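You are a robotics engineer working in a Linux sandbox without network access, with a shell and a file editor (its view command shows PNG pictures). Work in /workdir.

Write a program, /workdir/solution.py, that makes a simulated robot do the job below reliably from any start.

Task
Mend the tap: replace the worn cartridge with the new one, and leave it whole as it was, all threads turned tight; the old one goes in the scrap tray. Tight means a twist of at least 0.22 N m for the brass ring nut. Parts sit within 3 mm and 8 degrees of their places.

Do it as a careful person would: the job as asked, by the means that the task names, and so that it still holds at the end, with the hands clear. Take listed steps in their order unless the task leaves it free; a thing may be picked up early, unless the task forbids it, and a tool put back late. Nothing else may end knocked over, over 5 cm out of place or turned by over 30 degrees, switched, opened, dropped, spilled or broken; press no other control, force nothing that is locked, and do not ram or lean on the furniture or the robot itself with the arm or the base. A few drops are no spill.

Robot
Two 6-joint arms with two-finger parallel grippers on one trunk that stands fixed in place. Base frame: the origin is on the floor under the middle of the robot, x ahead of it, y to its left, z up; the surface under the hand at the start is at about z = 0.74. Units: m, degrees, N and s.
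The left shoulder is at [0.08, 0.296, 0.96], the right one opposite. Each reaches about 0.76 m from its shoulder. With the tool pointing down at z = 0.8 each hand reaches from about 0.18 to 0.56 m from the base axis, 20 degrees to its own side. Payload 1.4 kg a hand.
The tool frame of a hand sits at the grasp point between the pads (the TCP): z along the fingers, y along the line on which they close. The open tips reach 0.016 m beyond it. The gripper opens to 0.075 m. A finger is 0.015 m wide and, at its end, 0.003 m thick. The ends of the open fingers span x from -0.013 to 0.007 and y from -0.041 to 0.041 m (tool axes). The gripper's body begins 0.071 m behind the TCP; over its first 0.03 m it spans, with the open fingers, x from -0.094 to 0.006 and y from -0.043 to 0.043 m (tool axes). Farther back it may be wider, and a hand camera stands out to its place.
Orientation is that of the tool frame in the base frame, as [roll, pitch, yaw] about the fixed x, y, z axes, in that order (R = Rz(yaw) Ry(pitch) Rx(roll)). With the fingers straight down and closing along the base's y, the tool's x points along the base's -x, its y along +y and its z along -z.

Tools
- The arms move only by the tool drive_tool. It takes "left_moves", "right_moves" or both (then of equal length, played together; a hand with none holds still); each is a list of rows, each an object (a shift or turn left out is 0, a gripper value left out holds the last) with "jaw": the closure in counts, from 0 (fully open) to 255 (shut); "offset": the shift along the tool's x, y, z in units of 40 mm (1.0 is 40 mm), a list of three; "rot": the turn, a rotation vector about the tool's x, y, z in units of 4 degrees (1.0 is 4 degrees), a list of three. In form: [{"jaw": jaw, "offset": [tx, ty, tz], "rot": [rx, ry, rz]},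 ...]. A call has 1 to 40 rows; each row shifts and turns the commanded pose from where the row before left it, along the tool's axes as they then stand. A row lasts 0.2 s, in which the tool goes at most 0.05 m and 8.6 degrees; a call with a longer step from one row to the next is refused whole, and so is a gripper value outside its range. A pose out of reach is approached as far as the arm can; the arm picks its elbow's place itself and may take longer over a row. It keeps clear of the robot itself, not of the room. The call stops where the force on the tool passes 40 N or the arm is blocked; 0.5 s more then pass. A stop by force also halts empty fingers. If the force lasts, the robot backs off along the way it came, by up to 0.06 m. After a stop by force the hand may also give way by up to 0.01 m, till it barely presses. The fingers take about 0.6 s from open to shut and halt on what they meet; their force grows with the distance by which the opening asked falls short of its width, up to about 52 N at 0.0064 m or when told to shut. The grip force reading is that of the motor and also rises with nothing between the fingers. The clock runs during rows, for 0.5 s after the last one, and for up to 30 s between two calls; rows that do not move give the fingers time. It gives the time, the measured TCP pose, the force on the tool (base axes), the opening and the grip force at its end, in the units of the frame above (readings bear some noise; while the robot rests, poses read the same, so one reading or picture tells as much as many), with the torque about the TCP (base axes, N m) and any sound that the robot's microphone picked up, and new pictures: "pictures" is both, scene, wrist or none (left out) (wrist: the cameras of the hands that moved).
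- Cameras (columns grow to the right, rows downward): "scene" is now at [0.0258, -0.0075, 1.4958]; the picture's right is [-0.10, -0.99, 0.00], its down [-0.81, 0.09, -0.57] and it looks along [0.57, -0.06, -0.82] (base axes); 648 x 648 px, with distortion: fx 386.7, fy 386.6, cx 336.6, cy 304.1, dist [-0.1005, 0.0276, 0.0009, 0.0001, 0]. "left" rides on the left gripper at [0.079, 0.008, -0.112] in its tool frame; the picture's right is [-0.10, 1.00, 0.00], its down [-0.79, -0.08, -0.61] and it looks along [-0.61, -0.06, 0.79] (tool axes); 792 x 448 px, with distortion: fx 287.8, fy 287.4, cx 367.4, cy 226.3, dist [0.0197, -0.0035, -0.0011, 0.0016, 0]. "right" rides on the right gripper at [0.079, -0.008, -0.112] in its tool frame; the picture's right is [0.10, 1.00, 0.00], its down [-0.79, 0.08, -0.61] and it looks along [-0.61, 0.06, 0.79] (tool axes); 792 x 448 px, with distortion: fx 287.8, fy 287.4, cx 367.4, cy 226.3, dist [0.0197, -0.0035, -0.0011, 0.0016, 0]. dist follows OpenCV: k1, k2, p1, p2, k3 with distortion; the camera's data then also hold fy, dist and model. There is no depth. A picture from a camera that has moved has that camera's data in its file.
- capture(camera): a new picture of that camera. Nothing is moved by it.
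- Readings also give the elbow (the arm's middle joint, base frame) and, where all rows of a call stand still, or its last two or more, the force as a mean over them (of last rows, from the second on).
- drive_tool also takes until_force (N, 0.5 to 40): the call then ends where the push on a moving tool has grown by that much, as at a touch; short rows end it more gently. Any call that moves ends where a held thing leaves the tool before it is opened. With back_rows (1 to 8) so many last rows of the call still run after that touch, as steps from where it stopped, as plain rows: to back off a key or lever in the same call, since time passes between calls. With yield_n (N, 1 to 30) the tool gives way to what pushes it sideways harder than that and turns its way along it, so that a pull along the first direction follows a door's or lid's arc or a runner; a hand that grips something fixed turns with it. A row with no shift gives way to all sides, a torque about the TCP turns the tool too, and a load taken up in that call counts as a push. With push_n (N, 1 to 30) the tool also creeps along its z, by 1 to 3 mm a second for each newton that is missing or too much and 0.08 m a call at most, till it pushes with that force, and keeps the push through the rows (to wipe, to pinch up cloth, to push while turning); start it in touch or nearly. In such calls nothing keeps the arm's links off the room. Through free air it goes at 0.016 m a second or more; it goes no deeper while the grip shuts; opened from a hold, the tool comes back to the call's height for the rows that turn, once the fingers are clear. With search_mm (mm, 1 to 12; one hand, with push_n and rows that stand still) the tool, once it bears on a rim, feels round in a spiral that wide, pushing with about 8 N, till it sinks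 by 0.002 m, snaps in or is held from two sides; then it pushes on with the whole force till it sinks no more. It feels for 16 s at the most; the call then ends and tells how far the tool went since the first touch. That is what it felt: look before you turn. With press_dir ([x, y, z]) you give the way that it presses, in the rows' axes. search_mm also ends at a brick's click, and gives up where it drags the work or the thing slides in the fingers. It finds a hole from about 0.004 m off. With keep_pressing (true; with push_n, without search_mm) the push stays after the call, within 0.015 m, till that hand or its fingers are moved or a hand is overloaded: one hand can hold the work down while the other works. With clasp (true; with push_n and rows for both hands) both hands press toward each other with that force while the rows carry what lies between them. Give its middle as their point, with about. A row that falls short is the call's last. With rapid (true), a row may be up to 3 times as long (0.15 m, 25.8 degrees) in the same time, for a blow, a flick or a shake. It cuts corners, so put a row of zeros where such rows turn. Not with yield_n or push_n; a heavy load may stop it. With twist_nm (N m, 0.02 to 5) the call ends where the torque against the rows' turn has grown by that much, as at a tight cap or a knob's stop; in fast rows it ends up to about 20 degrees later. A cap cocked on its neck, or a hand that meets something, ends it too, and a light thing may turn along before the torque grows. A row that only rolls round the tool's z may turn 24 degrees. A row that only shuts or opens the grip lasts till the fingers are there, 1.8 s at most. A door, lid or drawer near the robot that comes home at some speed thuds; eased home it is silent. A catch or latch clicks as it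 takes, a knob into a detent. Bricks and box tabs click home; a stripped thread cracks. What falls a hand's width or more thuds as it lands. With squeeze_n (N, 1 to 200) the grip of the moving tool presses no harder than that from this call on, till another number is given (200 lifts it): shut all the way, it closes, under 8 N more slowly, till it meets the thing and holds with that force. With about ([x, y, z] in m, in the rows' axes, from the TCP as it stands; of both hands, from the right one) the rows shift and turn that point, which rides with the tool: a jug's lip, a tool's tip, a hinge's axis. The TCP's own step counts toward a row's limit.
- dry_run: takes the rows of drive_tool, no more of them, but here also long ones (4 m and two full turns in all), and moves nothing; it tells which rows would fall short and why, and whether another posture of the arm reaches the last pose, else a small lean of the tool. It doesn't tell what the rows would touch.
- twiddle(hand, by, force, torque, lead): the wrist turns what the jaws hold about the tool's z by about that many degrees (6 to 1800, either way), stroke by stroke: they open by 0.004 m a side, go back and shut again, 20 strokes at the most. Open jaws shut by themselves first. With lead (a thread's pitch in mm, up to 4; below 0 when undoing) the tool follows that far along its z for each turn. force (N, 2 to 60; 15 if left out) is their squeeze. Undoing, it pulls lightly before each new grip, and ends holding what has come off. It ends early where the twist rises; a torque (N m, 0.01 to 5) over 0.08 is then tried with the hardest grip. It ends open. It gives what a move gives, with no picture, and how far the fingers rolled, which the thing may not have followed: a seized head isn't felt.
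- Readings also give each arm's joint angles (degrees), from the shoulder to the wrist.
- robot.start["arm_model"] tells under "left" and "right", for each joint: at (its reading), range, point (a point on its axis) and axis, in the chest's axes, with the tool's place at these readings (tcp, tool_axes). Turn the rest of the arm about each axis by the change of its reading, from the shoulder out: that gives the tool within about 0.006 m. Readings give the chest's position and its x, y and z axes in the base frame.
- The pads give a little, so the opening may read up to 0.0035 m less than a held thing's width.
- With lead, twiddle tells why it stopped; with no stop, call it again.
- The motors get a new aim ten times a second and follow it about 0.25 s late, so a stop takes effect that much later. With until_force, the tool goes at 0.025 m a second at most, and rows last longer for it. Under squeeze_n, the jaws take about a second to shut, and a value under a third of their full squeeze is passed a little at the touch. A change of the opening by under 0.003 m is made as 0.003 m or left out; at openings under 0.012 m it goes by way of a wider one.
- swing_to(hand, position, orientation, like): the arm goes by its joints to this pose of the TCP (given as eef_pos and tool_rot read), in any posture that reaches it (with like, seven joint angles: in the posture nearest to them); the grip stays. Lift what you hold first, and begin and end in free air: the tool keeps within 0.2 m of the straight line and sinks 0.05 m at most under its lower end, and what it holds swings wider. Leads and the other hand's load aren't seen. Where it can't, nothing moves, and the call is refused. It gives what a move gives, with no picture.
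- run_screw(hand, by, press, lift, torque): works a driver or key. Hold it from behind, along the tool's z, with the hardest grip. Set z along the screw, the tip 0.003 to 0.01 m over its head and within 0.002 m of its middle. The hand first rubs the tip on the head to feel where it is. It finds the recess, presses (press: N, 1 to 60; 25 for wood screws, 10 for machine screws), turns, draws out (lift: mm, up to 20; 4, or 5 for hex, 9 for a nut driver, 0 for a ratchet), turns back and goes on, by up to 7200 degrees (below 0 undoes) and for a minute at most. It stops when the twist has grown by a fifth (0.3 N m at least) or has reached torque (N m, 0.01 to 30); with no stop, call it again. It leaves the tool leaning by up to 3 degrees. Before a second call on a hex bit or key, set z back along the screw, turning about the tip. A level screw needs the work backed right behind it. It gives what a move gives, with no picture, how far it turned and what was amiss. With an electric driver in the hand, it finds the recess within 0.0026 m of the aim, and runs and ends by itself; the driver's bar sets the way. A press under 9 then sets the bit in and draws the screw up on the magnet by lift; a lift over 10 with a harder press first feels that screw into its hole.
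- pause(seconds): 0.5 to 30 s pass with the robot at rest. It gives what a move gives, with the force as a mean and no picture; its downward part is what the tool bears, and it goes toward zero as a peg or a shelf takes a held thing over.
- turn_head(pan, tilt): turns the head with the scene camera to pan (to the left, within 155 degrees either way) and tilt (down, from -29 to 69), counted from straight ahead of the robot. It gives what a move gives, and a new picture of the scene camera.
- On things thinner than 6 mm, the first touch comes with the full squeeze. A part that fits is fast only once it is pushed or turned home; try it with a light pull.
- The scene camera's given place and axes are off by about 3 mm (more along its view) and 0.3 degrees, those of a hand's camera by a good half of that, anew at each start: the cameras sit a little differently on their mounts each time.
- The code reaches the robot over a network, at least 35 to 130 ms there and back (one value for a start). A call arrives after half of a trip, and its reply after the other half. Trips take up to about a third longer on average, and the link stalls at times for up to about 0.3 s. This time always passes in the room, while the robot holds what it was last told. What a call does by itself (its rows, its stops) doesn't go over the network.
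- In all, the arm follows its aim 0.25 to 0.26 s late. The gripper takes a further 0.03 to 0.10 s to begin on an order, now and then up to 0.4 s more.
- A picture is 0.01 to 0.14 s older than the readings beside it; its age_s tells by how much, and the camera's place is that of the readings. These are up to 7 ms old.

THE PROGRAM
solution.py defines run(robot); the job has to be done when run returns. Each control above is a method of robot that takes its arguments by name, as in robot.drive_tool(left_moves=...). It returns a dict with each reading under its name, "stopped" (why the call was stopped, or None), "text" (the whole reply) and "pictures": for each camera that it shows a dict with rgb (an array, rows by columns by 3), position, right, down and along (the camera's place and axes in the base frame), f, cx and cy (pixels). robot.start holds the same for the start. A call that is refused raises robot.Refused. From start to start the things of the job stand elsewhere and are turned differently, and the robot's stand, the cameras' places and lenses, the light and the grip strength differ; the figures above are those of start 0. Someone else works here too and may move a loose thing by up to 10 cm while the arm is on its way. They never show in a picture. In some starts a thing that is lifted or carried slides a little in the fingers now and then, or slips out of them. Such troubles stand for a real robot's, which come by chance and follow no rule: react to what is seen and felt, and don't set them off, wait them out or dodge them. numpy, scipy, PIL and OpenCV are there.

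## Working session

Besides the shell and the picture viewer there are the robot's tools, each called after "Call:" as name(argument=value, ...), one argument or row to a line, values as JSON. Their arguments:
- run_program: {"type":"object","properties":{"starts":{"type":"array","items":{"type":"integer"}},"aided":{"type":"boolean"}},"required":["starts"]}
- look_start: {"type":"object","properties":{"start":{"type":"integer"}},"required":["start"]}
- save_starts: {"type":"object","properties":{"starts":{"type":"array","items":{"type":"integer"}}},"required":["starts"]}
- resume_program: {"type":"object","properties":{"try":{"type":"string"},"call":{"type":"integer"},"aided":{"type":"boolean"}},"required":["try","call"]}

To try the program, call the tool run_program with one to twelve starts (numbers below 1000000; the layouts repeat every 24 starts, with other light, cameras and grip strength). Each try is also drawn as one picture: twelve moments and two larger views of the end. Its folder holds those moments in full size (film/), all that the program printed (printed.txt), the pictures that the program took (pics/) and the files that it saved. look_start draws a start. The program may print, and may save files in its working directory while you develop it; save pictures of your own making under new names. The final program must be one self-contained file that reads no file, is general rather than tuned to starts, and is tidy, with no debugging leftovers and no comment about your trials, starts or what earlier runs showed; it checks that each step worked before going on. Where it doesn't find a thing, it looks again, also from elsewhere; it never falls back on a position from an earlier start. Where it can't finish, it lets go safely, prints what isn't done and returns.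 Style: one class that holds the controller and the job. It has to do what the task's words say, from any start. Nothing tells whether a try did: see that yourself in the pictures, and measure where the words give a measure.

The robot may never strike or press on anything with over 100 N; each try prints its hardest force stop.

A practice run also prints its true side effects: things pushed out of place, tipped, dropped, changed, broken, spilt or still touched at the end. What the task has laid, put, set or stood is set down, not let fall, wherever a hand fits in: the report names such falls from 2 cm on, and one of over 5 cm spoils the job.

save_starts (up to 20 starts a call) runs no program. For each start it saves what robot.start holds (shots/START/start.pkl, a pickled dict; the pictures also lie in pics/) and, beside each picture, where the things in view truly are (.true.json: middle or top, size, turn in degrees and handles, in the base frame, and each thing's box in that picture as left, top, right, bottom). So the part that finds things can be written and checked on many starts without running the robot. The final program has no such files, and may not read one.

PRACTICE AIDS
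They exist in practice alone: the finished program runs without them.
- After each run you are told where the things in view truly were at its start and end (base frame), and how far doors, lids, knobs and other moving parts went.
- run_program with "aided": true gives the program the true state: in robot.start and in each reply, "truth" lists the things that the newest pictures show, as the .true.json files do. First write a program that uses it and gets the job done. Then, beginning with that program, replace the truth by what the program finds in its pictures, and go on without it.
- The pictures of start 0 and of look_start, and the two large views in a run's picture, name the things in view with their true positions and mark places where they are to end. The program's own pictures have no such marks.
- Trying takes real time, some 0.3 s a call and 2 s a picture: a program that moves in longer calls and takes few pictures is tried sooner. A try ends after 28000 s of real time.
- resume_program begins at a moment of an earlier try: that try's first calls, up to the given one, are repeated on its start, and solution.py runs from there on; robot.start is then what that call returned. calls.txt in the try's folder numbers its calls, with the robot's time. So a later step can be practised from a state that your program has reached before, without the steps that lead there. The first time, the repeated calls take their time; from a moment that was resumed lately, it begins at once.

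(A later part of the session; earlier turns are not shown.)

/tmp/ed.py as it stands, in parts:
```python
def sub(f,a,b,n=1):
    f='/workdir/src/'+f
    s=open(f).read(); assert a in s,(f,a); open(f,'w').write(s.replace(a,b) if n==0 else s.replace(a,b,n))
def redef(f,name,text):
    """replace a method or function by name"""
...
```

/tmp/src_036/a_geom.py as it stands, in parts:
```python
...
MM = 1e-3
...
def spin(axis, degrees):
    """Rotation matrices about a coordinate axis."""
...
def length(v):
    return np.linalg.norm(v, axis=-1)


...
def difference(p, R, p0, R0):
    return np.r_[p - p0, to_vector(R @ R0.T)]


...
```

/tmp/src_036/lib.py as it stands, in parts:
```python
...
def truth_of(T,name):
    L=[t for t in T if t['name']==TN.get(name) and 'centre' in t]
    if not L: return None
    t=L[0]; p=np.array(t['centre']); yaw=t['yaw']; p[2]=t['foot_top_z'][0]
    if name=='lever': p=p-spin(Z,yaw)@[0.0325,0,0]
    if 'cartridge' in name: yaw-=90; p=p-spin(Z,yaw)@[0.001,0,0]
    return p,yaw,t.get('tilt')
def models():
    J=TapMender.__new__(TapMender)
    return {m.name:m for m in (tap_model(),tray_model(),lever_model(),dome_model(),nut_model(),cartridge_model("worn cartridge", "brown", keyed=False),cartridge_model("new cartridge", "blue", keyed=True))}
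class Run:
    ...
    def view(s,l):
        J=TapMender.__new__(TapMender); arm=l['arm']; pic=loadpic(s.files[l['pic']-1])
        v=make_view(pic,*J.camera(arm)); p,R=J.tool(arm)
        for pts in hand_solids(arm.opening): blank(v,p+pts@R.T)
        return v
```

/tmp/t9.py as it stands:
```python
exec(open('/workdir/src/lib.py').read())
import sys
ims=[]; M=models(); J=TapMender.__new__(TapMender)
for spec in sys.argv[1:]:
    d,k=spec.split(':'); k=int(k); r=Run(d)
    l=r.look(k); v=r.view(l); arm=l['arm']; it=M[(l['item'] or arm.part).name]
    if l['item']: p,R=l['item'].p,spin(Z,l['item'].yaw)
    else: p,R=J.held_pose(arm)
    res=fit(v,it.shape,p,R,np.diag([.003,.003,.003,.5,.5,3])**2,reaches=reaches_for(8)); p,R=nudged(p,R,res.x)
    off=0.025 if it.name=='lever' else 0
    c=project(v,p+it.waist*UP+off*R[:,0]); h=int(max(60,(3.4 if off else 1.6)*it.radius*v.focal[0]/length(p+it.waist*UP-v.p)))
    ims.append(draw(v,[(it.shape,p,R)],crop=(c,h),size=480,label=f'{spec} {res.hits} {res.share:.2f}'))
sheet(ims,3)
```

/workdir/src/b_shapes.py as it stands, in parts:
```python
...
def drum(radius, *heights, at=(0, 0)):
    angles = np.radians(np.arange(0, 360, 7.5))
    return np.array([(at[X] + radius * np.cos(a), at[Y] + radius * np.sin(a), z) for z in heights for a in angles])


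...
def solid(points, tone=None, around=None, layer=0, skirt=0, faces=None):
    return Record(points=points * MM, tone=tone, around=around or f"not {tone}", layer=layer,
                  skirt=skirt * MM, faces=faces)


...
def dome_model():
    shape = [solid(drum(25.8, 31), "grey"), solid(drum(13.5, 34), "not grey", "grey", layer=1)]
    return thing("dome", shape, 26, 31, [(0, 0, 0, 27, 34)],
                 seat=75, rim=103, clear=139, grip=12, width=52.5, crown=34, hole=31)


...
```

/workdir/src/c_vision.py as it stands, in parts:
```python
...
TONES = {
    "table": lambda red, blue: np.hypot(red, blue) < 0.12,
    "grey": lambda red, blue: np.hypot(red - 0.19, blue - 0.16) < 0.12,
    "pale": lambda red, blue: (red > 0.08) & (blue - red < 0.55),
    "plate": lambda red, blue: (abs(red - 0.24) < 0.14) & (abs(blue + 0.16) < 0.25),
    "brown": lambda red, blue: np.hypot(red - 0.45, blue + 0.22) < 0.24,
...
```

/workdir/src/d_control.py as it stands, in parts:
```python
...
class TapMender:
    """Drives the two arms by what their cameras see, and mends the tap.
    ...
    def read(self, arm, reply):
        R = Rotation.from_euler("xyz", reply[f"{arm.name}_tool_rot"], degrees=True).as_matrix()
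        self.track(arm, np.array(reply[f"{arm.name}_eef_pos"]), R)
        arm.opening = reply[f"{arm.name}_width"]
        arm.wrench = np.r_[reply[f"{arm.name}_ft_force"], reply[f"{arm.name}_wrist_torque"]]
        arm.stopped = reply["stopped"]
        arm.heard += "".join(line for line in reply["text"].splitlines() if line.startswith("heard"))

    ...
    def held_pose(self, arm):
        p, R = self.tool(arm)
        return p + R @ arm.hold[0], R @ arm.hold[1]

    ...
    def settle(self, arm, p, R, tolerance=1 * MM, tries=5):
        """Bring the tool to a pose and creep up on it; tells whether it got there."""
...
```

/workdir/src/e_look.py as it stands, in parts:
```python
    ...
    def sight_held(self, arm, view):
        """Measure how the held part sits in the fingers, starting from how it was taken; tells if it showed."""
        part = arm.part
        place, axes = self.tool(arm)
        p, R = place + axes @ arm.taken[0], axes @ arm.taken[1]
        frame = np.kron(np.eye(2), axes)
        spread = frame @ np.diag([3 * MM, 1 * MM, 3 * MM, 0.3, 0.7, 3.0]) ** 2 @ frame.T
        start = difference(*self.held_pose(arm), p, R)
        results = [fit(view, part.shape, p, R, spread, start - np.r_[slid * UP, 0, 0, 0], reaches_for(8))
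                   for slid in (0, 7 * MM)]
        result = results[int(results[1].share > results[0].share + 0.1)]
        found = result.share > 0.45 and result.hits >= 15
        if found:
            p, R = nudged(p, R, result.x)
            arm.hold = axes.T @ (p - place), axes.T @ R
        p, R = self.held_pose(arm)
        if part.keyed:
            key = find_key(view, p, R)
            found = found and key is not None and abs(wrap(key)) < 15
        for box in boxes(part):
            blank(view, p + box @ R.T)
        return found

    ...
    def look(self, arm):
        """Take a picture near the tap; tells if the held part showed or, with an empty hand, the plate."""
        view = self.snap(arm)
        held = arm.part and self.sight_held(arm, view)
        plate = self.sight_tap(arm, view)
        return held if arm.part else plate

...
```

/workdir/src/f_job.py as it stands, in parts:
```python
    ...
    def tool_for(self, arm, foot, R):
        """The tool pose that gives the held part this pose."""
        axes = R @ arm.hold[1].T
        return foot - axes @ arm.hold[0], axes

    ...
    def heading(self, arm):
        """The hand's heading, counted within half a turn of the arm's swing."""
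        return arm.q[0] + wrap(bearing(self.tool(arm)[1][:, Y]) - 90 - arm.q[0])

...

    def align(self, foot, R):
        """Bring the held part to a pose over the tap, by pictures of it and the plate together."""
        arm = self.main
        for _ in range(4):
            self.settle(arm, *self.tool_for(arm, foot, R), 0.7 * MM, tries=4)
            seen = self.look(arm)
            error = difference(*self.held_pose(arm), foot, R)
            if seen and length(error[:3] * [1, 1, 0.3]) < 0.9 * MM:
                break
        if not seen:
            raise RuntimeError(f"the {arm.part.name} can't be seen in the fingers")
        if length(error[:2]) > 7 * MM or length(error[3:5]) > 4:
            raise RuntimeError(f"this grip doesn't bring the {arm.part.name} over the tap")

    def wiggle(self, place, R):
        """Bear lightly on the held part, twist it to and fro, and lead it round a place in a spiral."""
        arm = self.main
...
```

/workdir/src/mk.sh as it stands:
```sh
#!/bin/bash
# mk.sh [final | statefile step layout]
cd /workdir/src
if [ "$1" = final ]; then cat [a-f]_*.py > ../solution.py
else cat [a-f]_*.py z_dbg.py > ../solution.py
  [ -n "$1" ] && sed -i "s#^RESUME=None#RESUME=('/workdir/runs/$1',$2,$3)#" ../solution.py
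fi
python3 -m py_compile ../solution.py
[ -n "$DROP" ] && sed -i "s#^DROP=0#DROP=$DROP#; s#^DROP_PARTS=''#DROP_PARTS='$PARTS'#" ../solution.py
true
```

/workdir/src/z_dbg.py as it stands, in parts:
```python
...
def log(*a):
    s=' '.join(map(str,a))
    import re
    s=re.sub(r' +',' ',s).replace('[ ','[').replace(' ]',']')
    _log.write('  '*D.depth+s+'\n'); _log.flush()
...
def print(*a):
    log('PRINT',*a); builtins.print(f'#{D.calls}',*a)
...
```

```bash
cd /workdir; src/lg 037_start57 "take_off(lever" 45; echo ......; src/lg 037_start57 "put_on(dome" 130 "settle|rise|travel"
```

```text
> take_off(lever) #9 t21.5
  travel(right,0.065) #10 t28.4 r p[-2.6 0.5 170.] h-100 tl5.1,-0.1 w65.0 F[-3.3 -0.2 -0.1] Tz0.00
  sight_tap(right) pic 5 True [(94, 0.71)] x [0.1 2.1 -1.3 0.3 0.1 0.2] p [-2.2 0.2 170.9]
  settle(right,0.001) True #15 t32.1 r p[-0.7 -1. 134.2] h-100 tl4.9,-0.1 w65.0 F[6.2 0.1 0.2] Tz0.05
  sight_tap(right) pic 6 True [(90, 0.73)] x [0.7 1.3 0.9 0.3 -0.2 0.] p [-0.3 -1.2 133.3]
  grasp(right,lever) #17 t33.8 r p[-0.6 0.8 134.] h-102 tl4.6,-0.3 w40.9 F[1.2 -0.1 -0.8] Tz-0.36
  sight_held(right) pic 7 True [(31, 0.86), (31, 0.86)] hold [1. -0.2 20.4] x [-0.2 0.1 -0.4 -0.3 0.1 -0.5] ERR [-0.1 0.5 -0.6] yaw -0.2 tilt 0.3/0
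  sight_tap(right) pic 7 True [(89, 0.85)] x [-0.8 -1. -0.5 -0.1 0.1 0.1] p [0.8 1.7 134.2]
   held at [0.5 1.1 113.8] ERR [0.5 1.2 -0.2] yaw -0.3 tilt 0.3/0
  push(right,-8) #19 t35.1 r p[-1.1 1.8 135.6] h-102 tl4.4,-0.4 w40.9 F[-3.3 0.3 -8.5] Tz-0.09
  !! 20 ['heard: pop', 'stopped in row 3 (right hand): the held thing left the tool; the commanded pose is now the measured one']
  SLIP 20 [[0.0365, 0.5685, 1.0038], [0.5225, -0.2361, 0.9062]]
PRINT Setback while taking the lever off: the lever slipped out of the fingers
> recover() #20 t36.6
  rise(left,0.168) #21 t37.3 l p[-490.6 807.7 263.8] h96 tl10.4,-0.3 w75.0 F[0.6 1.3 -0.1] Tz0.02
  rise(right,0.168) #23 t39.3 r p[-2.6 2.6 166.9] h-102 tl3.7,0.9 w58.2 F[-4.3 0.3 -2.5] Tz-0.01
> take_off(lever) #23 t39.3
  travel(right,0.065) #24 t43.5 r p[0.5 -0.2 170.] h-100 tl5.0,0.4 w65.2 F[-2.6 1.1 -0.3] Tz-0.03
  sight_tap(right) pic 8 True [(94, 0.71)] x [0.2 -0.5 -0.5 -0. -0. -0.1] p [1.4 -0.8 170.5]
  settle(right,0.001) False #30 t47.8 r p[-0.5 -0.3 135.] h-100 tl5.0,-0.1 w65.2 F[-2.8 -0.1 0.1] Tz0.05
  sight_tap(right) pic 9 True [(92, 0.74)] x [-0.5 0.7 -0.1 0.2 0.1 -0.1] p [0.1 -1.6 134.8]
  grasp(right,lever) #32 t49.5 r p[-0.3 -1.3 135.] h-100 tl4.9,0.0 w40.9 F[1.3 0.9 0.4] Tz-0.02
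  sight_held(right) pic 10 True [(31, 0.82), (31, 0.82)] hold [3.3 -0.4 20.] x [-0.3 0.1 0.6 -0.5 0.5 4.2] ERR [-0. 0.3 -0.1] yaw -1.3 tilt 0.5/0
  sight_tap(right) pic 10 True [(91, 0.89)] x [0.4 -0.3 0.3 0. -0.1 0.] p [0.4 -0.8 134.8]
   held at [0.2 0.9 114.6] ERR [-0.2 0.6 -0.4] yaw -1.3 tilt 0.6/0
  push(right,-8) #34 t50.8 r p[-1. -0.5 143.7] h-100 tl4.7,-0.1 w40.9 F[-1.5 0.9 -2.4] Tz-0.03
  push(right,-12) #35 t51.9 r p[-4.2 0.4 168.5] h-100 tl4.1,0.8 w40.9 F[3.1 1. -1.7] Tz-0.06
  sight_held(right) pic 11 True [(27, 0.73), (27, 0.75)] hold [4.2 -1. 18.7] x [-0.7 1.1 1.7 -0.4 0.5 4.6] ERR [-1.7 3.5 -0.1] yaw 0.2 tilt 1.2/1
  sight_tap(right) pic 11 True [(94, 0.92)] x [-0.8 0.5 -0.3 0.1 0.1 0.1] p [-1.6 -1.6 162.2]
   held at [-2.3 1.1 143.2] ERR [-1.2 3.2 0.2] yaw 0.1 tilt 1.2/1
  > park(right,right) #38 t53.4
    travel(right) #39 t58.7 r p[-136.9 88.1 93.] h20 tl4.3,0.6 w40.9 F[-1.2 -1.3 -0.6] Tz-0.03
    sight_held(right) pic 12 True [(25, 0.74), (26, 0.76)] hold [3.6 -1.7 19.8] x [-0. -1.8 1.1 -0.1 -0.3 3.7] ERR [-1.6 -0.6 -0.1] yaw -1.3 tilt 0.5/1
    is_bare(right) True #40 t58.7 r p[-137.1 88.2 92.9] h20 tl4.3,0.5 w40.9 F[-1.2 -1.3 -0.6] Tz-0.03
    > set_down(right,-10.1) #40 t58.7
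      settle(right,0.002) True #41 t60.2 r p[-137.5 87.1 30.6] h21 tl4.6,-0.2 w40.9 F[-0.6 -0.1 1.4] Tz-0.06
      sink(right) False #47 t64.7 r p[-138.3 86.7 18.6] h21 tl4.6,0.1 w40.9 F[-4.5 -3.4 6.8] Tz0.01
      release(right,table) #49 t66.4 r p[-138.1 86.8 19.3] h21 tl4.6,0.1 w65.0 F[-1. -0.4 -0.4] Tz-0.01
      rise(right,0.095) #50 t67.9 r p[-139.6 85.8 95.7] h21 tl4.4,0.0 w65.0 F[0.7 -0.7 -3.] Tz-0.01
> take_off(dome) #50 t67.9
  travel(right,0.075) #51 t71.3 r p[1.6 0.2 171.7] h50 tl5.4,-0.4 w75.0 F[-7.1 -0.4 -0.8] Tz-0.03
  sight_tap(right) pic 13 True [(105, 0.83)] x [0.4 -0.6 -0.4 -0.1 0. 0.] p [0.4 -0. 172.2]
  settle(right,0.001) True #55 t74.4 r p[0.5 0.1 94.2] h50 tl4.9,0.0 w75.0 F[-3.6 -1.4 -1.5] Tz0.01
  sight_tap(right) pic 14 True [(80, 0.71)] x [0.3 0.4 0.2 -0.2 -0.3 0.2] p [0. -0.7 93.6]
  settle(right,0.001) False #61 t78.5 r p[0.8 -0.2 94.1] h50 tl5.1,0.1 w75.0 F[10.5 0.8 -0.1] Tz0.05
......
> put_on(dome) #362 t529.3
  > pick(right,dome) #362 t529.3
    > find(right,dome) #363 t535.0
      sight_thing(dome,0.13,right) pic 71 True [(65, 0.89), (5, 0.12), (65, 0.89)] [-179.9 -278.8 0.] 9 ERR [2.1 -6.8 0.] yaw 0.0 tilt 0.0/0
    sight_thing(dome,0,right) pic 72 True [(77, 0.92)] [-179.5 -279. 0.] 13 ERR [2.5 -7. 0.] yaw 0.0 tilt 0.0/0
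    sight_thing(dome,0,right) pic 73 True [(81, 0.81)] [-180.4 -277.6 0.] 16 ERR [1.6 -5.6 0.] yaw 0.0 tilt 0.0/0
    grasp(right,dome) #373 t541.8 r p[-179.6 -277.3 19.5] h-50 tl5.3,-0.2 w52.4 F[2.1 -2.3 -0.3] Tz0.02
    sight_held(right) pic 74 True [(46, 0.61), (46, 0.61)] hold [3.5 -0.3 17.] x [-1.1 1. 2.1 -0.7 -0.5 -0.1] ERR [0.2 -5.5 2.6] yaw 0.0 tilt 0.3/0
  > offer(dome,0.083) #375 t543.3
    sight_held(right) pic 75 False [(33, 0.44), (30, 0.4)] hold [3.5 -0.3 17.] x [-1.5 -3.9 3.8 0.5 0.1 -2.9] ERR [-2. -1.8 -1.2] yaw 0.0 tilt 0.4/1
    sight_tap(right) pic 75 True [(79, 0.83)] x [-0.1 -0. -0.6 -0. 0. 0.2] p [-2. 3.2 170.5]
     held at [-3. 1.1 153.3] ERR [-2. -1.9 -0.7] yaw 0.0 tilt 0.3/1
    > align() #380 t550.8
      sight_held(right) pic 76 True [(37, 0.49), (32, 0.43)] hold [4. -0.8 20.7] x [-0. -1.7 -1.7 -0.2 0.2 -0.5] ERR [-2.5 -1.2 -4.] yaw 0.0 tilt 1.0/1
      sight_tap(right) pic 76 True [(72, 0.71)] x [-0.8 -0.1 0.2 -0.1 0.1 0.1] p [2.4 1.3 124.8]
       held at [2.1 -1.2 103.8] ERR [-1.9 -1.2 -4.2] yaw 0.0 tilt 0.9/1
      sight_held(right) pic 77 True [(35, 0.47), (29, 0.39)] hold [3.9 -0.2 20.5] x [0.2 -0.9 -2.2 0.2 0.3 -2.2] ERR [-1.1 -0.6 -3.1] yaw 0.0 tilt 0.3/1
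      sight_tap(right) pic 77 True [(67, 0.68)] x [0.5 -0.3 0.7 -0.1 -0.1 0.] p [-0.7 1.3 128.1]
       held at [-1.4 -0.6 107.4] ERR [-1.4 -0.6 -3.6] yaw 0.0 tilt 0.4/1
      sight_held(right) pic 78 True [(37, 0.49), (39, 0.52)] hold [3.6 -0.5 21.1] x [-0.1 -1.3 -2. 0.2 0.1 -0.9] ERR [-1.6 -0.9 -4.2] yaw 0.0 tilt 0.3/0
      sight_tap(right) pic 78 True [(69, 0.68)] x [-0. 0.1 0.4 -0. -0. 0.1] p [-1.2 0.8 124.8]
       held at [-1.5 -1. 103.5] ERR [-1.5 -1. -4.5] yaw 0.0 tilt 0.3/0
      sight_held(right) pic 79 False [(28, 0.38), (24, 0.32)] hold [3.6 -0.5 21.1] x [-0.3 -2.8 1.2 0.3 -0. -0.2] ERR [-1.1 -1.4 -5.8] yaw 0.0 tilt 0.3/1
      sight_tap(right) pic 79 True [(68, 0.66)] x [-0.3 -0.4 -0.5 -0.1 0. 0.1] p [-0.6 0.6 129.9]
       held at [-0.9 -1.2 108.6] ERR [-0.9 -1.2 -5.4] yaw 0.0 tilt 0.1/1
PRINT Setback while fitting the dome: the dome can't be seen in the fingers
> recover() #399 t562.8
  > park(right,right) #401 t564.9
    sight_held(right) pic 80 True [(45, 0.59), (45, 0.59)] hold [3.4 -0.3 16.9] x [-1.3 0.7 2.2 -0.8 -0.8 0.5] ERR [0.2 -4.3 0.6] yaw 0.0 tilt 1.6/1
    is_bare(right) True #403 t569.7 r p[-182.3 -276.1 98.8] h-40 tl5.7,-0.3 w52.1 F[0.5 -0.5 2.4] Tz0.02
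    > set_down(right,25.3) #403 t569.7
      sink(right) False #409 t575.1 r p[-182.3 -277. 16.7] h-41 tl4.5,-0.1 w52.1 F[-2.8 1.4 6.1] Tz0.01
      release(right,table) #411 t576.8 r p[-181.4 -277.6 17.6] h-41 tl4.8,-0.1 w75.0 F[0.7 -0.8 -0.2] Tz0.03
> put_on(dome) #412 t578.4
  > pick(right,dome) #412 t578.4
    > find(right,dome) #413 t581.8
      sight_thing(dome,0.13,right) pic 81 True [(68, 0.93), (8, 0.2), (9, 0.2), (66, 0.9)] [-179.2 -278. 0.] 11 ERR [2.8 -6. 0.] yaw 0.0 tilt 0.0/0
    sight_thing(dome,0,right) pic 82 True [(77, 0.92)] [-179.5 -279. 0.] 15 ERR [2.5 -7. 0.] yaw 0.0 tilt 0.0/0
    sight_thing(dome,0,right) pic 83 True [(86, 0.85)] [-180.7 -278.2 0.] 19 ERR [1.3 -6.2 0.] yaw 0.0 tilt 0.0/0
    grasp(right,dome) #426 t591.7 r p[-182.4 -275.9 19.5] h-50 tl4.3,-0.2 w52.1 F[-0.5 0.4 0.9] Tz0.04
    sight_held(right) pic 84 True [(48, 0.65), (48, 0.65)] hold [1.3 -0.2 18.3] x [-1.9 2. 1.2 -0.8 -0.5 0.2] ERR [1. -5. 1.4] yaw 0.0 tilt 0.7/0
  > offer(dome,0.083) #428 t593.2
    sight_held(right) pic 85 True [(35, 0.47), (37, 0.49)] hold [1.5 -0.1 19.1] x [-0.8 -2.6 0.2 0.2 -0.1 0.1] ERR [-2.4 -1.1 -1.4] yaw 0.0 tilt 0.8/1
    sight_tap(right) pic 85 True [(70, 0.71)] x [0.2 -0. 0.2 -0. -0. 0.] p [-0.5 1.2 169.6]
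     held at [-0.5 0.8 150.5] ERR [-2.5 -1.2 -1.5] yaw 0.0 tilt 0.8/1
    > align() #431 t599.4
      sight_held(right) pic 86 False [(33, 0.45), (34, 0.47)] hold [1.5 -0.1 19.1] x [-0.5 -2.8 -2.5 0.2 0. -1.] ERR [-2.8 -1.3 -2.4] yaw 0.0 tilt 0.2/1
      sight_tap(right) pic 86 True [(70, 0.67)] x [-1.1 0. -0.6 -0.1 0.2 0.1] p [-1.3 -1.2 127.3]
       held at [-1.1 -1.4 108.1] ERR [-2.1 -1.4 -1.9] yaw 0.0 tilt 0.2/1
      sight_held(right) pic 87 True [(36, 0.48), (35, 0.47)] hold [1.5 -0.1 22.4] x [-0.7 -2.6 -2.9 0.1 0.2 -1.8] ERR [-1.6 -1.1 -5.1] yaw 0.0 tilt 0.5/1
      sight_tap(right) pic 87 True [(71, 0.68)] x [-0.2 0.2 -0.2 -0.1 0. 0.1] p [-0.6 -1.4 127.5]
       held at [-0.4 -1.4 105.1] ERR [-1.4 -1.4 -4.9] yaw 0.0 tilt 0.5/1
      sight_held(right) pic 88 True [(37, 0.5), (37, 0.5)] hold [2. -0.5 21.1] x [-0.5 -2.7 -2.3 0.3 0.1 -1.4] ERR [-2.1 -1.9 -3.5] yaw 0.0 tilt 0.8/1
      sight_tap(right) pic 88 True [(70, 0.67)] x [-0.2 -0.9 0.1 -0.2 -0. -0.1] p [-4.1 -0.6 126.6]
       held at [-3.9 -1.3 105.4] ERR [-1.9 -1.3 -3.6] yaw 0.0 tilt 0.7/1
      sight_held(right) pic 89 False [(31, 0.41), (32, 0.43)] hold [2. -0.5 21.1] x [-0.7 -2.5 -2. 0.6 -0. -0.5] ERR [-1.2 -1.5 -3.9] yaw 0.0 tilt 0.1/0
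      sight_tap(right) pic 89 True [(70, 0.68)] x [0.7 -0.2 0.4 -0. -0.1 -0.] p [-2. 0.2 127.9]
       held at [-1.7 -0.4 106.7] ERR [-1.7 -1.4 -4.3] yaw 0.0 tilt 0.2/0
PRINT Setback while fitting the dome: the dome can't be seen in the fingers
> recover() #445 t607.8
  > park(right,right) #447 t609.8
    sight_held(right) pic 90 True [(49, 0.65), (48, 0.64)] hold [0.8 -0.2 22.8] x [-1.7 1.2 -3.2 0. -0.1 0.] ERR [0.8 -4.3 0.1] yaw 0.0 tilt 0.5/1
    is_bare(right) True #449 t614.8 r p[-180.9 -274.6 94.9] h-40 tl4.5,0.1 w51.8 F[-2.6 2.6 1.4] Tz0.03
    > set_down(right,28) #449 t614.8
      sink(right) False #455 t620.0 r p[-186. -273.9 22.] h-41 tl4.3,-0.3 w51.8 F[-3. 2.3 7.3] Tz-0.02
      release(right,table) #457 t621.7 r p[-186.1 -273.9 22.7] h-41 tl4.3,-0.3 w75.0 F[0.5 0.3 0.8] Tz-0.01
> put_on(dome) #458 t623.3
  > pick(right,dome) #458 t623.3
    > find(right,dome) #459 t626.6
      sight_thing(dome,0.13,right) pic 91 True [(65, 0.89), (6, 0.14), (10, 0.26), (65, 0.89)] [-182.3 -276.9 0.] 11 ERR [1.7 -6.9 0.] yaw 0.0 tilt 0.0/0
    sight_thing(dome,0,right) pic 92 True [(74, 0.88)] [-182. -278.3 0.] 17 ERR [2. -8.3 0.] yaw 0.0 tilt 0.0/0
    sight_thing(dome,0,right) pic 93 True [(78, 0.78)] [-183.2 -277.1 0.] 18 ERR [0.8 -7.1 0.] yaw 0.0 tilt 0.0/0
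    grasp(right,dome) #469 t634.1 r p[-182.7 -277.3 20.] h-50 tl5.1,-0.1 w52.4 F[2.1 -1.6 0.2] Tz0.05
    sight_held(right) pic 94 True [(52, 0.69), (52, 0.69)] hold [4.4 -0.3 17.7] x [-1.7 1.6 2.1 -0.7 -0.5 0.4] ERR [-0.1 -5.5 2.4] yaw 0.0 tilt 0.4/0
  > offer(dome,0.083) #471 t635.7
    sight_held(right) pic 95 True [(47, 0.61), (49, 0.64)] hold [6.8 -0.5 16.1] x [-1.2 -4.5 3.4 1.6 -0.5 -0.6] ERR [-2.2 -3.1 2.2] yaw 0.0 tilt 0.5/3
    sight_tap(right) pic 95 True [(73, 0.77)] x [0.1 0.5 -0.2 0. -0. 0.1] p [1.2 1.1 171.9]
     held at [-0.3 -4.5 155.4] ERR [-2.3 -3.5 2.4] yaw 0.0 tilt 0.5/3
    > align() #476 t643.5
      sight_held(right) pic 96 True [(44, 0.56), (42, 0.55)] hold [8.4 -0.9 14.5] x [-1.3 -6. 4.7 1.2 -0.2 -0.7] ERR [-3.2 -6.1 3.4] yaw 0.0 tilt 0.7/2
      sight_tap(right) pic 96 True [(69, 0.72)] x [-0.3 -0.3 0.4 -0.1 0. -0.] p [-0.3 6.5 121.]
       held at [-2. -0.9 106.] ERR [-3. -5.9 3.] yaw 0.0 tilt 0.7/2
      sight_held(right) pic 97 True [(45, 0.58), (41, 0.53)] hold [7.8 -0.8 15.1] x [-1.2 -5.6 4.3 1.3 -0.3 -0.4] ERR [-2.5 -4.5 2.3] yaw 0.0 tilt 0.5/2
      sight_tap(right) pic 97 True [(67, 0.69)] x [-0.5 -0.4 -0.5 -0.1 0.1 0.1] p [0.3 5.5 121.2]
       held at [-1.2 -1.3 105.7] ERR [-2.2 -4.3 2.7] yaw 0.0 tilt 0.4/2
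      sight_held(right) pic 98 True [(39, 0.51), (40, 0.52)] hold [7.2 -0.7 15.6] x [-1.1 -4.9 3.7 1.4 -0.4 -0.3] ERR [-2.5 -4.1 3.1] yaw 0.0 tilt 0.4/3
      sight_tap(right) pic 98 True [(66, 0.67)] x [0.1 -0.2 0.2 -0.1 -0. -0.] p [0.7 6. 124.]
       held at [-0.5 -0.1 107.9] ERR [-2.5 -4.1 2.9] yaw 0.0 tilt 0.3/3
    sink(right) False #495 t656.1 r p[1.6 6.7 120.] h71 tl3.9,-0.3 w52.4 F[-3.1 0.5 3.5] Tz-0.02
    wiggle() #496 t661.7 r p[-0.3 5.5 120.5] h70 tl3.5,-0.2 w52.4 F[8.5 0.8 4.4] Tz-0.04
    sink(right) False #499 t663.9 r p[-0.4 5.4 119.9] h71 tl3.6,0.0 w52.4 F[4.6 2. 6.5] Tz-0.02
    wiggle() #500 t669.3 r p[-0.8 5.5 109.2] h71 tl3.4,0.5 w52.4 F[8.7 0. 0.7] Tz-0.06
    sink(right) True #504 t672.4 r p[0.2 5.4 98.8] h71 tl3.5,0.1 w52.4 F[-3.7 -1.9 0.6] Tz-0.05
  sink(right) False #508 t675.4 r p[0.2 5.3 93.] h71 tl3.7,-0.2 w52.4 F[6.6 0.4 7.2] Tz-0.04
  push(right,10) #509 t676.5 r p[-1.4 4.9 91.] h71 tl3.6,-0.0 w52.4 F[-4.8 -1. 9.1] Tz-0.03
  push(right,15) #510 t677.7 r p[-1.7 5.1 89.8] h71 tl3.7,-0.0 w52.4 F[3.6 1.9 14.1] Tz-0.01
  !! 511 ['heard: snap']
  push(right,19) #511 t678.8 r p[-1.6 5.1 88.5] h71 tl3.8,0.1 w52.4 F[4. 1.1 18.4] Tz0.05
  release(right,tap) #513 t681.1 r p[-0.5 3.3 92.] h71 tl3.6,-0.5 w75.0 F[0.3 0.4 -0.5] Tz-0.01
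> put_on(lever) #514 t682.7
  > pick(right,lever) #514 t682.7
    > find(right,lever) #515 t686.1
      sight_tap(right) pic 99 True [(60, 0.57)] x [-2.3 1.9 0.7 0.3 0.1 -0.] p [-135.1 84.6 96.4]
      sight_thing(lever,0.13,right) pic 99 True [(66, 0.99), (66, 0.99), (26, 0.55), (9, 0.53), (7, 0.14)] [-138.7 83.6 0.] -8 ERR [-0.6 -0.5 0.] yaw 0.7 tilt 0.0/0
    sight_thing(lever,0,right) pic 100 False [(0, 0.0)]
PRINT Setback while fitting the lever: the lever is no longer where it was
> recover() #519 t689.4
> put_on(lever) #522 t692.6
  > pick(right,lever) #522 t692.6
    > find(right,lever) #523 t694.3
      sight_tap(right) pic 101 True [(60, 0.62)] x [-1.4 -0. 0.1 -0.1 0.1 -0.] p [-134.8 85.6 96.7]
      sight_thing(lever,0.13,right) pic 101 True [(6, 0.09), (62, 0.93), (21, 0.4), (7, 0.23), (9, 0.15)] [-156.2 136.4 0.] 2 ERR [0.2 -0.1 0.] yaw 0.5 tilt 0.0/0
    > find(right,lever) #525 t696.5
      sight_thing(lever,0.13,right) pic 102 True [(55, 1.0), (55, 1.0), (8, 0.16)] [-157.1 138.3 0.] 1 ERR [-0.6 1.9 0.] yaw 0.0 tilt 0.0/0
    sight_thing(lever,0,right) pic 103 True [(57, 0.97)] [-158.3 138.5 0.] 1 ERR [-1.8 2.1 0.] yaw 0.2 tilt 0.0/0
    sight_thing(lever,0,right) pic 104 True [(47, 0.76)] [-159.4 137.4 0.] 1 ERR [-2.9 0.9 0.] yaw 0.4 tilt 0.0/0
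    grasp(right,lever) #537 t705.7 r p[-156.2 139. 20.6] h40 tl5.5,-0.4 w40.9 F[2.7 1. -0.2] Tz0.06
    sight_held(right) pic 105 True [(16, 0.48), (17, 0.52)] hold [3.5 -1. 19.] x [2.3 0.7 0.8 0.1 -0. -0.2] ERR [-2.6 0.2 2.9] yaw -9.7 tilt 0.4/1
  > offer(lever,0.122) #539 t707.2
    sight_held(right) pic 106 True [(20, 0.61), (19, 0.58)] hold [4.6 -0.6 17.] x [-0.6 -0.8 3. -0.2 0.2 2.] ERR [-0.3 2. 0.7] yaw -7.6 tilt 0.6/0
    sight_tap(right) pic 106 True [(87, 0.87)] x [-0.4 -0.3 -0.3 -0. 0.1 0.] p [2. -3.3 171.2]
     held at [1.5 -0.2 153.9] ERR [-0.1 2.2 0.9] yaw -7.6 tilt 0.5/0
    > align() #545 t715.7
      sight_held(right) pic 107 True [(34, 0.87), (20, 0.61)] hold [3.3 -0.2 18.5] x [-0.4 -1.2 2.5 -0.3 0.1 0.4] ERR [0.7 0.5 1.9] yaw -0.8 tilt 0.1/1
      sight_tap(right) pic 107 True [(87, 0.87)] x [0.8 0.6 1.1 0.1 -0.1 0.1] p [1.6 -2.6 150.7]
       held at [1.8 -0.9 131.9] ERR [0.3 0.2 0.9] yaw -0.9 tilt 0.2/1
      sight_held(right) pic 108 True [(32, 0.84), (31, 0.82)] hold [3.6 -0.2 18.3] x [-0.7 -1.3 2.3 -0.2 0.8 9.2] ERR [0.4 2.4 1.6] yaw -0.4 tilt 0.4/1
      sight_tap(right) pic 108 True [(91, 0.9)] x [0.3 1.8 0.4 0.3 -0. 0.1] p [0.3 -2.4 151.8]
       held at [0.7 -0.4 133.3] ERR [0.1 1.2 1.3] yaw -0.5 tilt 0.1/1
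    sink(right) True #556 t723.0 r p[-1.5 -1.7 140.] h-105 tl5.2,0.3 w40.9 F[4.2 2. 0.] Tz0.01
```

```bash
cd /workdir; python3 /tmp/t9.py 037_start57:74 037_start57:75 037_start57:79 037_start57:96 037_start57:73 037_start57:105; cat runs/03[2-7]*/log.txt | grep -A1 "sight_held" >/dev/null; python3 - <<'EOF'
import glob,re,collections,numpy as np
S=collections.defaultdict(list)
for f in sorted(glob.glob('/workdir/runs/03[3-7]*/log.txt')):
    part=None; cur=collections.defaultdict(list)
    for l in open(f):
        m=re.search(r'grasp\(\w+,([a-z ]+)\)',l)
        if m: part=m[1]
        m=re.search(r'sight_held.*?(True|False) \[\((\d+), ([\d.]+)\)',l)
        if m and part: cur[part].append(float(m[3]))
    for k,v in cur.items(): S[k].append((round(np.median(v),2),min(v),f.split('/')[-2]))
for k,v in S.items(): print(k,sorted(v)[:7], np.median([x[0] for x in v]))
EOF
```

```text
lever [(np.float64(0.62), 0.48, '036_start50'), (np.float64(0.62), 0.58, '033_start9'), (np.float64(0.66), 0.66, '036_start51'), (np.float64(0.68), 0.6, '036_start56'), (np.float64(0.68), 0.64, '034_start36'), (np.float64(0.69), 0.53, '033_start2'), (np.float64(0.69), 0.58, '036_start48')] 0.74
dome [(np.float64(0.5), 0.37, '033_start2'), (np.float64(0.5), 0.38, '037_start57'), (np.float64(0.6), 0.45, '034_start35'), (np.float64(0.6), 0.53, '034_start34'), (np.float64(0.63), 0.49, '036_start50'), (np.float64(0.64), 0.51, '033_start9'), (np.float64(0.64), 0.55, '033_start5')] 0.7
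ring nut [(np.float64(0.73), 0.71, '036_start48'), (np.float64(0.74), 0.65, '033_start17'), (np.float64(0.74), 0.67, '034_start25'), (np.float64(0.74), 0.72, '034_start24'), (np.float64(0.76), 0.68, '034_start40'), (np.float64(0.76), 0.74, '036_start44'), (np.float64(0.77), 0.72, '036_start49')] 0.81
worn cartridge [(np.float64(0.68), 0.37, '034_start38'), (np.float64(0.7), 0.39, '034_start30'), (np.float64(0.71), 0.35, '033_start9'), (np.float64(0.71), 0.44, '037_start57'), (np.float64(0.76), 0.32, '036_start53'), (np.float64(0.76), 0.38, '033_start22'), (np.float64(0.77), 0.34, '034_start35')] 0.8
new cartridge [(np.float64(0.41), 0.32, '034_start40'), (np.float64(0.56), 0.44, '037_start57'), (np.float64(0.59), 0.59, '036_start45'), (np.float64(0.63), 0.61, '033_start2'), (np.float64(0.64), 0.59, '034_start32'), (np.float64(0.67), 0.65, '036_start50'), (np.float64(0.7), 0.67, '034_start34')] 0.78
```

View /tmp/m.png

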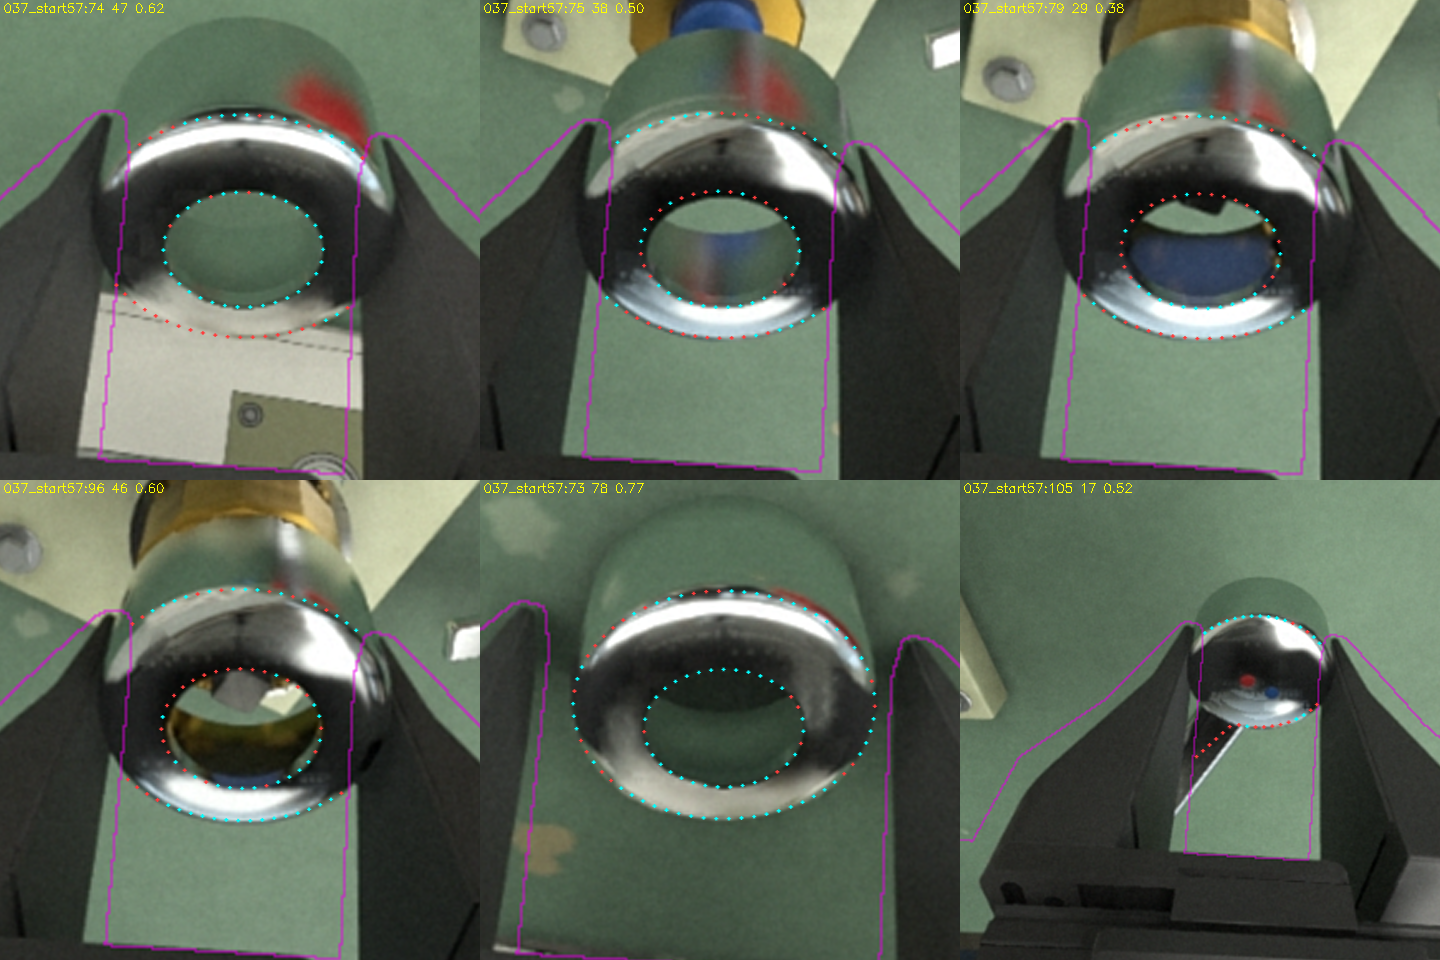

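```bash
cd /workdir; cat > /tmp/t13.py <<'EOF'
exec(open('/workdir/src/lib.py').read())
import sys,copy
J=TapMender.__new__(TapMender)
_f=fit; F=[]
def fit(*a,**k):
    r=_f(*a,**k); F.append(r); return r
L=[]
for d in sorted(glob.glob('/workdir/runs/03[3467]_*')):
    r=Run(os.path.basename(d))
    for name in ('dome','lever'):
        ls=[l for l in r.looks if l['kind']=='sight_held' and l['arm'].part.name==name and truth_of(l['truth'],name)]
        for l in ls[2::3][:3]: L.append((d[-11:],name,l,r.view(l)))
print(len(L))
def ev(label,edit=None):
    out={'dome':[],'lever':[]}
    M=models()
    if edit: edit(M)
    for d,name,l,v in L:
        v=copy.copy(v); v.open=v.open.copy(); v.tones={}
        arm=copy.deepcopy(l['arm']); arm.part=M[name]; F.clear()
        ok=J.sight_held(arm,v); p,R=J.held_pose(arm); t=truth_of(l['truth'],name); e=(p-l['off']-t[0])*1e3
        near=length((p-l['tap'].p)[:2])<0.03
        h=spin(Z,-J.heading(arm))@e
        out[name].append((max(f.share for f in F),*h,near))
    for k,o in out.items():
        o=np.array(o); n=o[o[:,4]>0]
        print(label,k,'share',np.percentile(o[:,0],[0,5,25,50]),'near mean',n[:,1:4].mean(0),'sd',n[:,1:4].std(0),'max',abs(n[:,1:4]).max(0))
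ev('now')
TONES['grey']=lambda red,blue: np.hypot(red-0.18,(blue-0.22)/1.45)<0.125
ev('sky')
for r_in,z_in,r_out,z_out in ((13,34,25.8,31),(13.5,33,25.8,31),(13.5,34,26,30),(13,33,25.8,31),(13.5,34,25.5,31)):
    def e(M): M['dome'].shape=[solid(drum(r_out,z_out),'grey'),solid(drum(r_in,z_in),'not grey','grey',layer=1)]
    ev(str((r_in,z_in,r_out,z_out)),e)
EOF
timeout 570 python3 /tmp/t13.py
```

```text
153
now dome share [0.38 0.55 0.67 0.74] near mean [-1.56  0.53  0.31] sd [0.81 0.8  1.32] max [3.85 2.03 5.76]
now lever share [0.45 0.64 0.7  0.79] near mean [-1.18  1.47 -1.15] sd [1.12 0.88 1.86] max [3.98 2.73 4.41]
sky dome share [0.39 0.59 0.66 0.72] near mean [-1.66  0.54  0.53] sd [0.97 0.81 0.75] max [4.47 2.03 2.45]
sky lever share [0.48 0.64 0.7  0.79] near mean [-1.15  1.5  -1.17] sd [1.13 0.86 1.83] max [3.93 2.73 4.41]
(13, 34, 25.8, 31) dome share [0.36 0.5  0.62 0.69] near mean [-2.56  0.59  1.28] sd [1.17 0.86 0.93] max [5.77 2.28 3.12]
(13, 34, 25.8, 31) lever share [0.48 0.64 0.7  0.79] near mean [-1.15  1.5  -1.17] sd [1.13 0.86 1.83] max [3.93 2.73 4.41]
(13.5, 33, 25.8, 31) dome share [0.37 0.51 0.57 0.61] near mean [-1.93  0.57  0.86] sd [1.06 0.84 0.85] max [4.62 2.03 2.7 ]
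(13.5, 33, 25.8, 31) lever share [0.48 0.64 0.7  0.79] near mean [-1.15  1.5  -1.17] sd [1.13 0.86 1.83] max [3.93 2.73 4.41]
(13.5, 34, 26, 30) dome share [0.4  0.53 0.69 0.76] near mean [-0.52  0.49  0.12] sd [1.05 0.81 0.78] max [3.43 2.18 2.3 ]
(13.5, 34, 26, 30) lever share [0.48 0.64 0.7  0.79] near mean [-1.15  1.5  -1.17] sd [1.13 0.86 1.83] max [3.93 2.73 4.41]
(13, 33, 25.8, 31) dome share [0.39 0.49 0.6  0.62] near mean [-2.35  0.6   1.13] sd [1.19 0.88 1.09] max [5.26 2.31 3.09]
(13, 33, 25.8, 31) lever share [0.48 0.64 0.7  0.79] near mean [-1.15  1.5  -1.17] sd [1.13 0.86 1.83] max [3.93 2.73 4.41]
(13.5, 34, 25.5, 31) dome share [0.41 0.56 0.66 0.73] near mean [-2.07  0.57  1.07] sd [1.07 0.83 0.85] max [5.03 2.08 2.89]
(13.5, 34, 25.5, 31) lever share [0.48 0.64 0.7  0.79] near mean [-1.15  1.5  -1.17] sd [1.13 0.86 1.83] max [3.93 2.73 4.41]
```

```bash
cd /workdir; sed -i "s/^for r_in,z_in,r_out,z_out in .*/for r_in,z_in,r_out,z_out in ((13.5,34,26,29),(13.8,34,26,30),(13.5,34.7,26,30),(13.5,34,25.8,30),(13.5,34,26.3,29.5)):/; s/for name in ('dome','lever')/for name in ('dome',)/; s/out={'dome':\[\],'lever':\[\]}/out={'dome':[]}/" /tmp/t13.py; timeout 570 python3 /tmp/t13.py
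```

```text
79
now dome share [0.38 0.55 0.67 0.74] near mean [-1.56  0.53  0.31] sd [0.81 0.8  1.32] max [3.85 2.03 5.76]
sky dome share [0.39 0.59 0.66 0.72] near mean [-1.66  0.54  0.53] sd [0.97 0.81 0.75] max [4.47 2.03 2.45]
(13.5, 34, 26, 29) dome share [0.45 0.5  0.61 0.67] near mean [0.19 0.54 0.19] sd [1.12 0.76 0.89] max [3.43 2.16 2.3 ]
(13.8, 34, 26, 30) dome share [0.39 0.54 0.66 0.72] near mean [ 0.28  0.5  -0.64] sd [1.16 0.8  0.94] max [3.43 2.12 2.41]
(13.5, 34.7, 26, 30) dome share [0.46 0.5  0.63 0.68] near mean [-0.03  0.53 -0.51] sd [0.97 0.77 0.81] max [2.34 2.17 2.55]
(13.5, 34, 25.8, 30) dome share [0.43 0.52 0.67 0.74] near mean [-0.73  0.53  0.43] sd [1.04 0.81 0.75] max [3.43 2.11 2.3 ]
(13.5, 34, 26.3, 29.5) dome share [0.44 0.51 0.66 0.71] near mean [ 0.17  0.45 -0.29] sd [1.05 0.8  0.78] max [2.48 2.22 2.21]
```

```bash
cd /workdir; cat > /tmp/e3.py <<'EOF'
exec(open('/tmp/ed.py').read())
sub('c_vision.py','np.hypot(red - 0.19, blue - 0.16) < 0.12','np.hypot(red - 0.18, (blue - 0.22) / 1.45) < 0.125')
sub('b_shapes.py','solid(drum(25.8, 31), "grey"), solid(drum(13.5, 34),','solid(drum(26, 30), "grey"), solid(drum(13.5, 34.2),')
sub('e_look.py','result.share > 0.45 and result.hits >= 15','result.share > 0.35 and result.hits >= 15')
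redef('f_job.py','align','''
    def align(self, foot, R):
        """Bring the held part to a pose over the tap, by pictures of it and the plate together."""
        arm = self.main
        seen = []
        for _ in range(4):
            self.settle(arm, *self.tool_for(arm, foot, R), 0.7 * MM, tries=4)
            seen.append(self.look(arm))
            error = difference(*self.held_pose(arm), foot, R)
            if seen[-1] and length(error[:3] * [1, 1, 0.3]) < 0.9 * MM:
                break
        if not any(seen):
            raise RuntimeError(f"the {arm.part.name} can't be seen in the fingers")
        if length(error[:2]) > 7 * MM or length(error[3:5]) > 4:
            raise RuntimeError(f"this grip doesn't bring the {arm.part.name} over the tap")
''')
EOF
python3 /tmp/e3.py; src/mk.sh; timeout 570 python3 /tmp/reg.py '03[67]_start[45][4-9]' 2>&1 | grep -v "sight_tap.* False .*-> True" | cut -c1-200 | tail -50
```

```text
036_start45 sight_held(left) pic 28 False [(15, 0.39), (18, 0.43)] hold [4.3 -0. 41.6]  -> True [(15, 0.39), (18, 0.43)] 
036_start45 sight_tap(right) pic 31 True [(66, 0.59), (69, 0.61)] x [-2.3 -5.4 5. -1.4  -> True [(69, 0.63), (54, 0.5)] moved [-21.83  -0.3   18.14]
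036_start45 sight_held(left) pic 75 False [(25, 0.41), (24, 0.39)] hold [2.3 0. 20.5] x -> True [(27, 0.44), (26, 0.42)] 
036_start47 sight_held(left) pic 28 False [(15, 0.38), (13, 0.3)] hold [4.7 -0. 40.1] x -> True [(15, 0.38), (13, 0.3)] 
036_start47 sight_thing(worn cartridge,0.13,right) pic 38 True [(19, 0.56), (22, 0.65)] -> True [(19, 0.56), (18, 0.51)] moved [-1.41  1.67 -4.  ]
036_start47 sight_tap(left) pic 47 True [(65, 0.63)] x [-1.3 -1.4 -1.1 -0.2 0.2 0.] p [ -> True [(67, 0.64)] moved [ 0.75  1.62 -2.19]
036_start48 sight_held(left) pic 29 False [(12, 0.31), (19, 0.44)] hold [2.3 -0. 38.8]  -> True [(12, 0.31), (19, 0.44)] 
036_start49 sight_held(left) pic 26 False [(15, 0.37), (19, 0.43)] hold [6.1 -0. 39.8]  -> True [(15, 0.37), (19, 0.43)] 
036_start49 sight_thing(worn cartridge,0.13,right) pic 36 True [(22, 0.61), (25, 0.71)] -> True [(22, 0.61), (23, 0.64)] moved [-0.4   1.98 -4.  ]
036_start54 sight_thing(worn cartridge,0.13,right) pic 38 True [(32, 0.89), (33, 0.89)] -> True [(32, 0.89), (34, 0.92)] moved [ 1.79  0.7  -4.  ]
036_start55 sight_tap(right) pic 30 True [(53, 0.54), (56, 0.58)] x [3.9 11.6 -8.4 1.6  -> True [(58, 0.59), (58, 0.6)] moved [ 7.42  3.93 -8.14]
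037_start57 sight_held(right) pic 17 False [(31, 0.41), (31, 0.41)] hold [3. -0. 20.1]  -> True [(53, 0.71), (52, 0.69)] 
037_start57 sight_held(right) pic 31 False [(17, 0.44), (17, 0.38)] hold [5.7 -0. 40.7] -> True [(17, 0.44), (17, 0.38)] 
037_start57 sight_held(right) pic 75 False [(33, 0.44), (30, 0.4)] hold [3.5 -0.3 17.]  -> True [(49, 0.65), (47, 0.63)] 
037_start57 sight_held(right) pic 79 False [(28, 0.38), (24, 0.32)] hold [3.6 -0.5 21.1 -> True [(51, 0.68), (51, 0.68)] 
037_start57 sight_held(right) pic 86 False [(33, 0.45), (34, 0.47)] hold [1.5 -0.1 19.1 -> True [(45, 0.6), (45, 0.6)] 
037_start57 sight_held(right) pic 89 False [(31, 0.41), (32, 0.43)] hold [2. -0.5 21.1] -> True [(46, 0.61), (46, 0.61)] 
1031 0.06175449955937472
```

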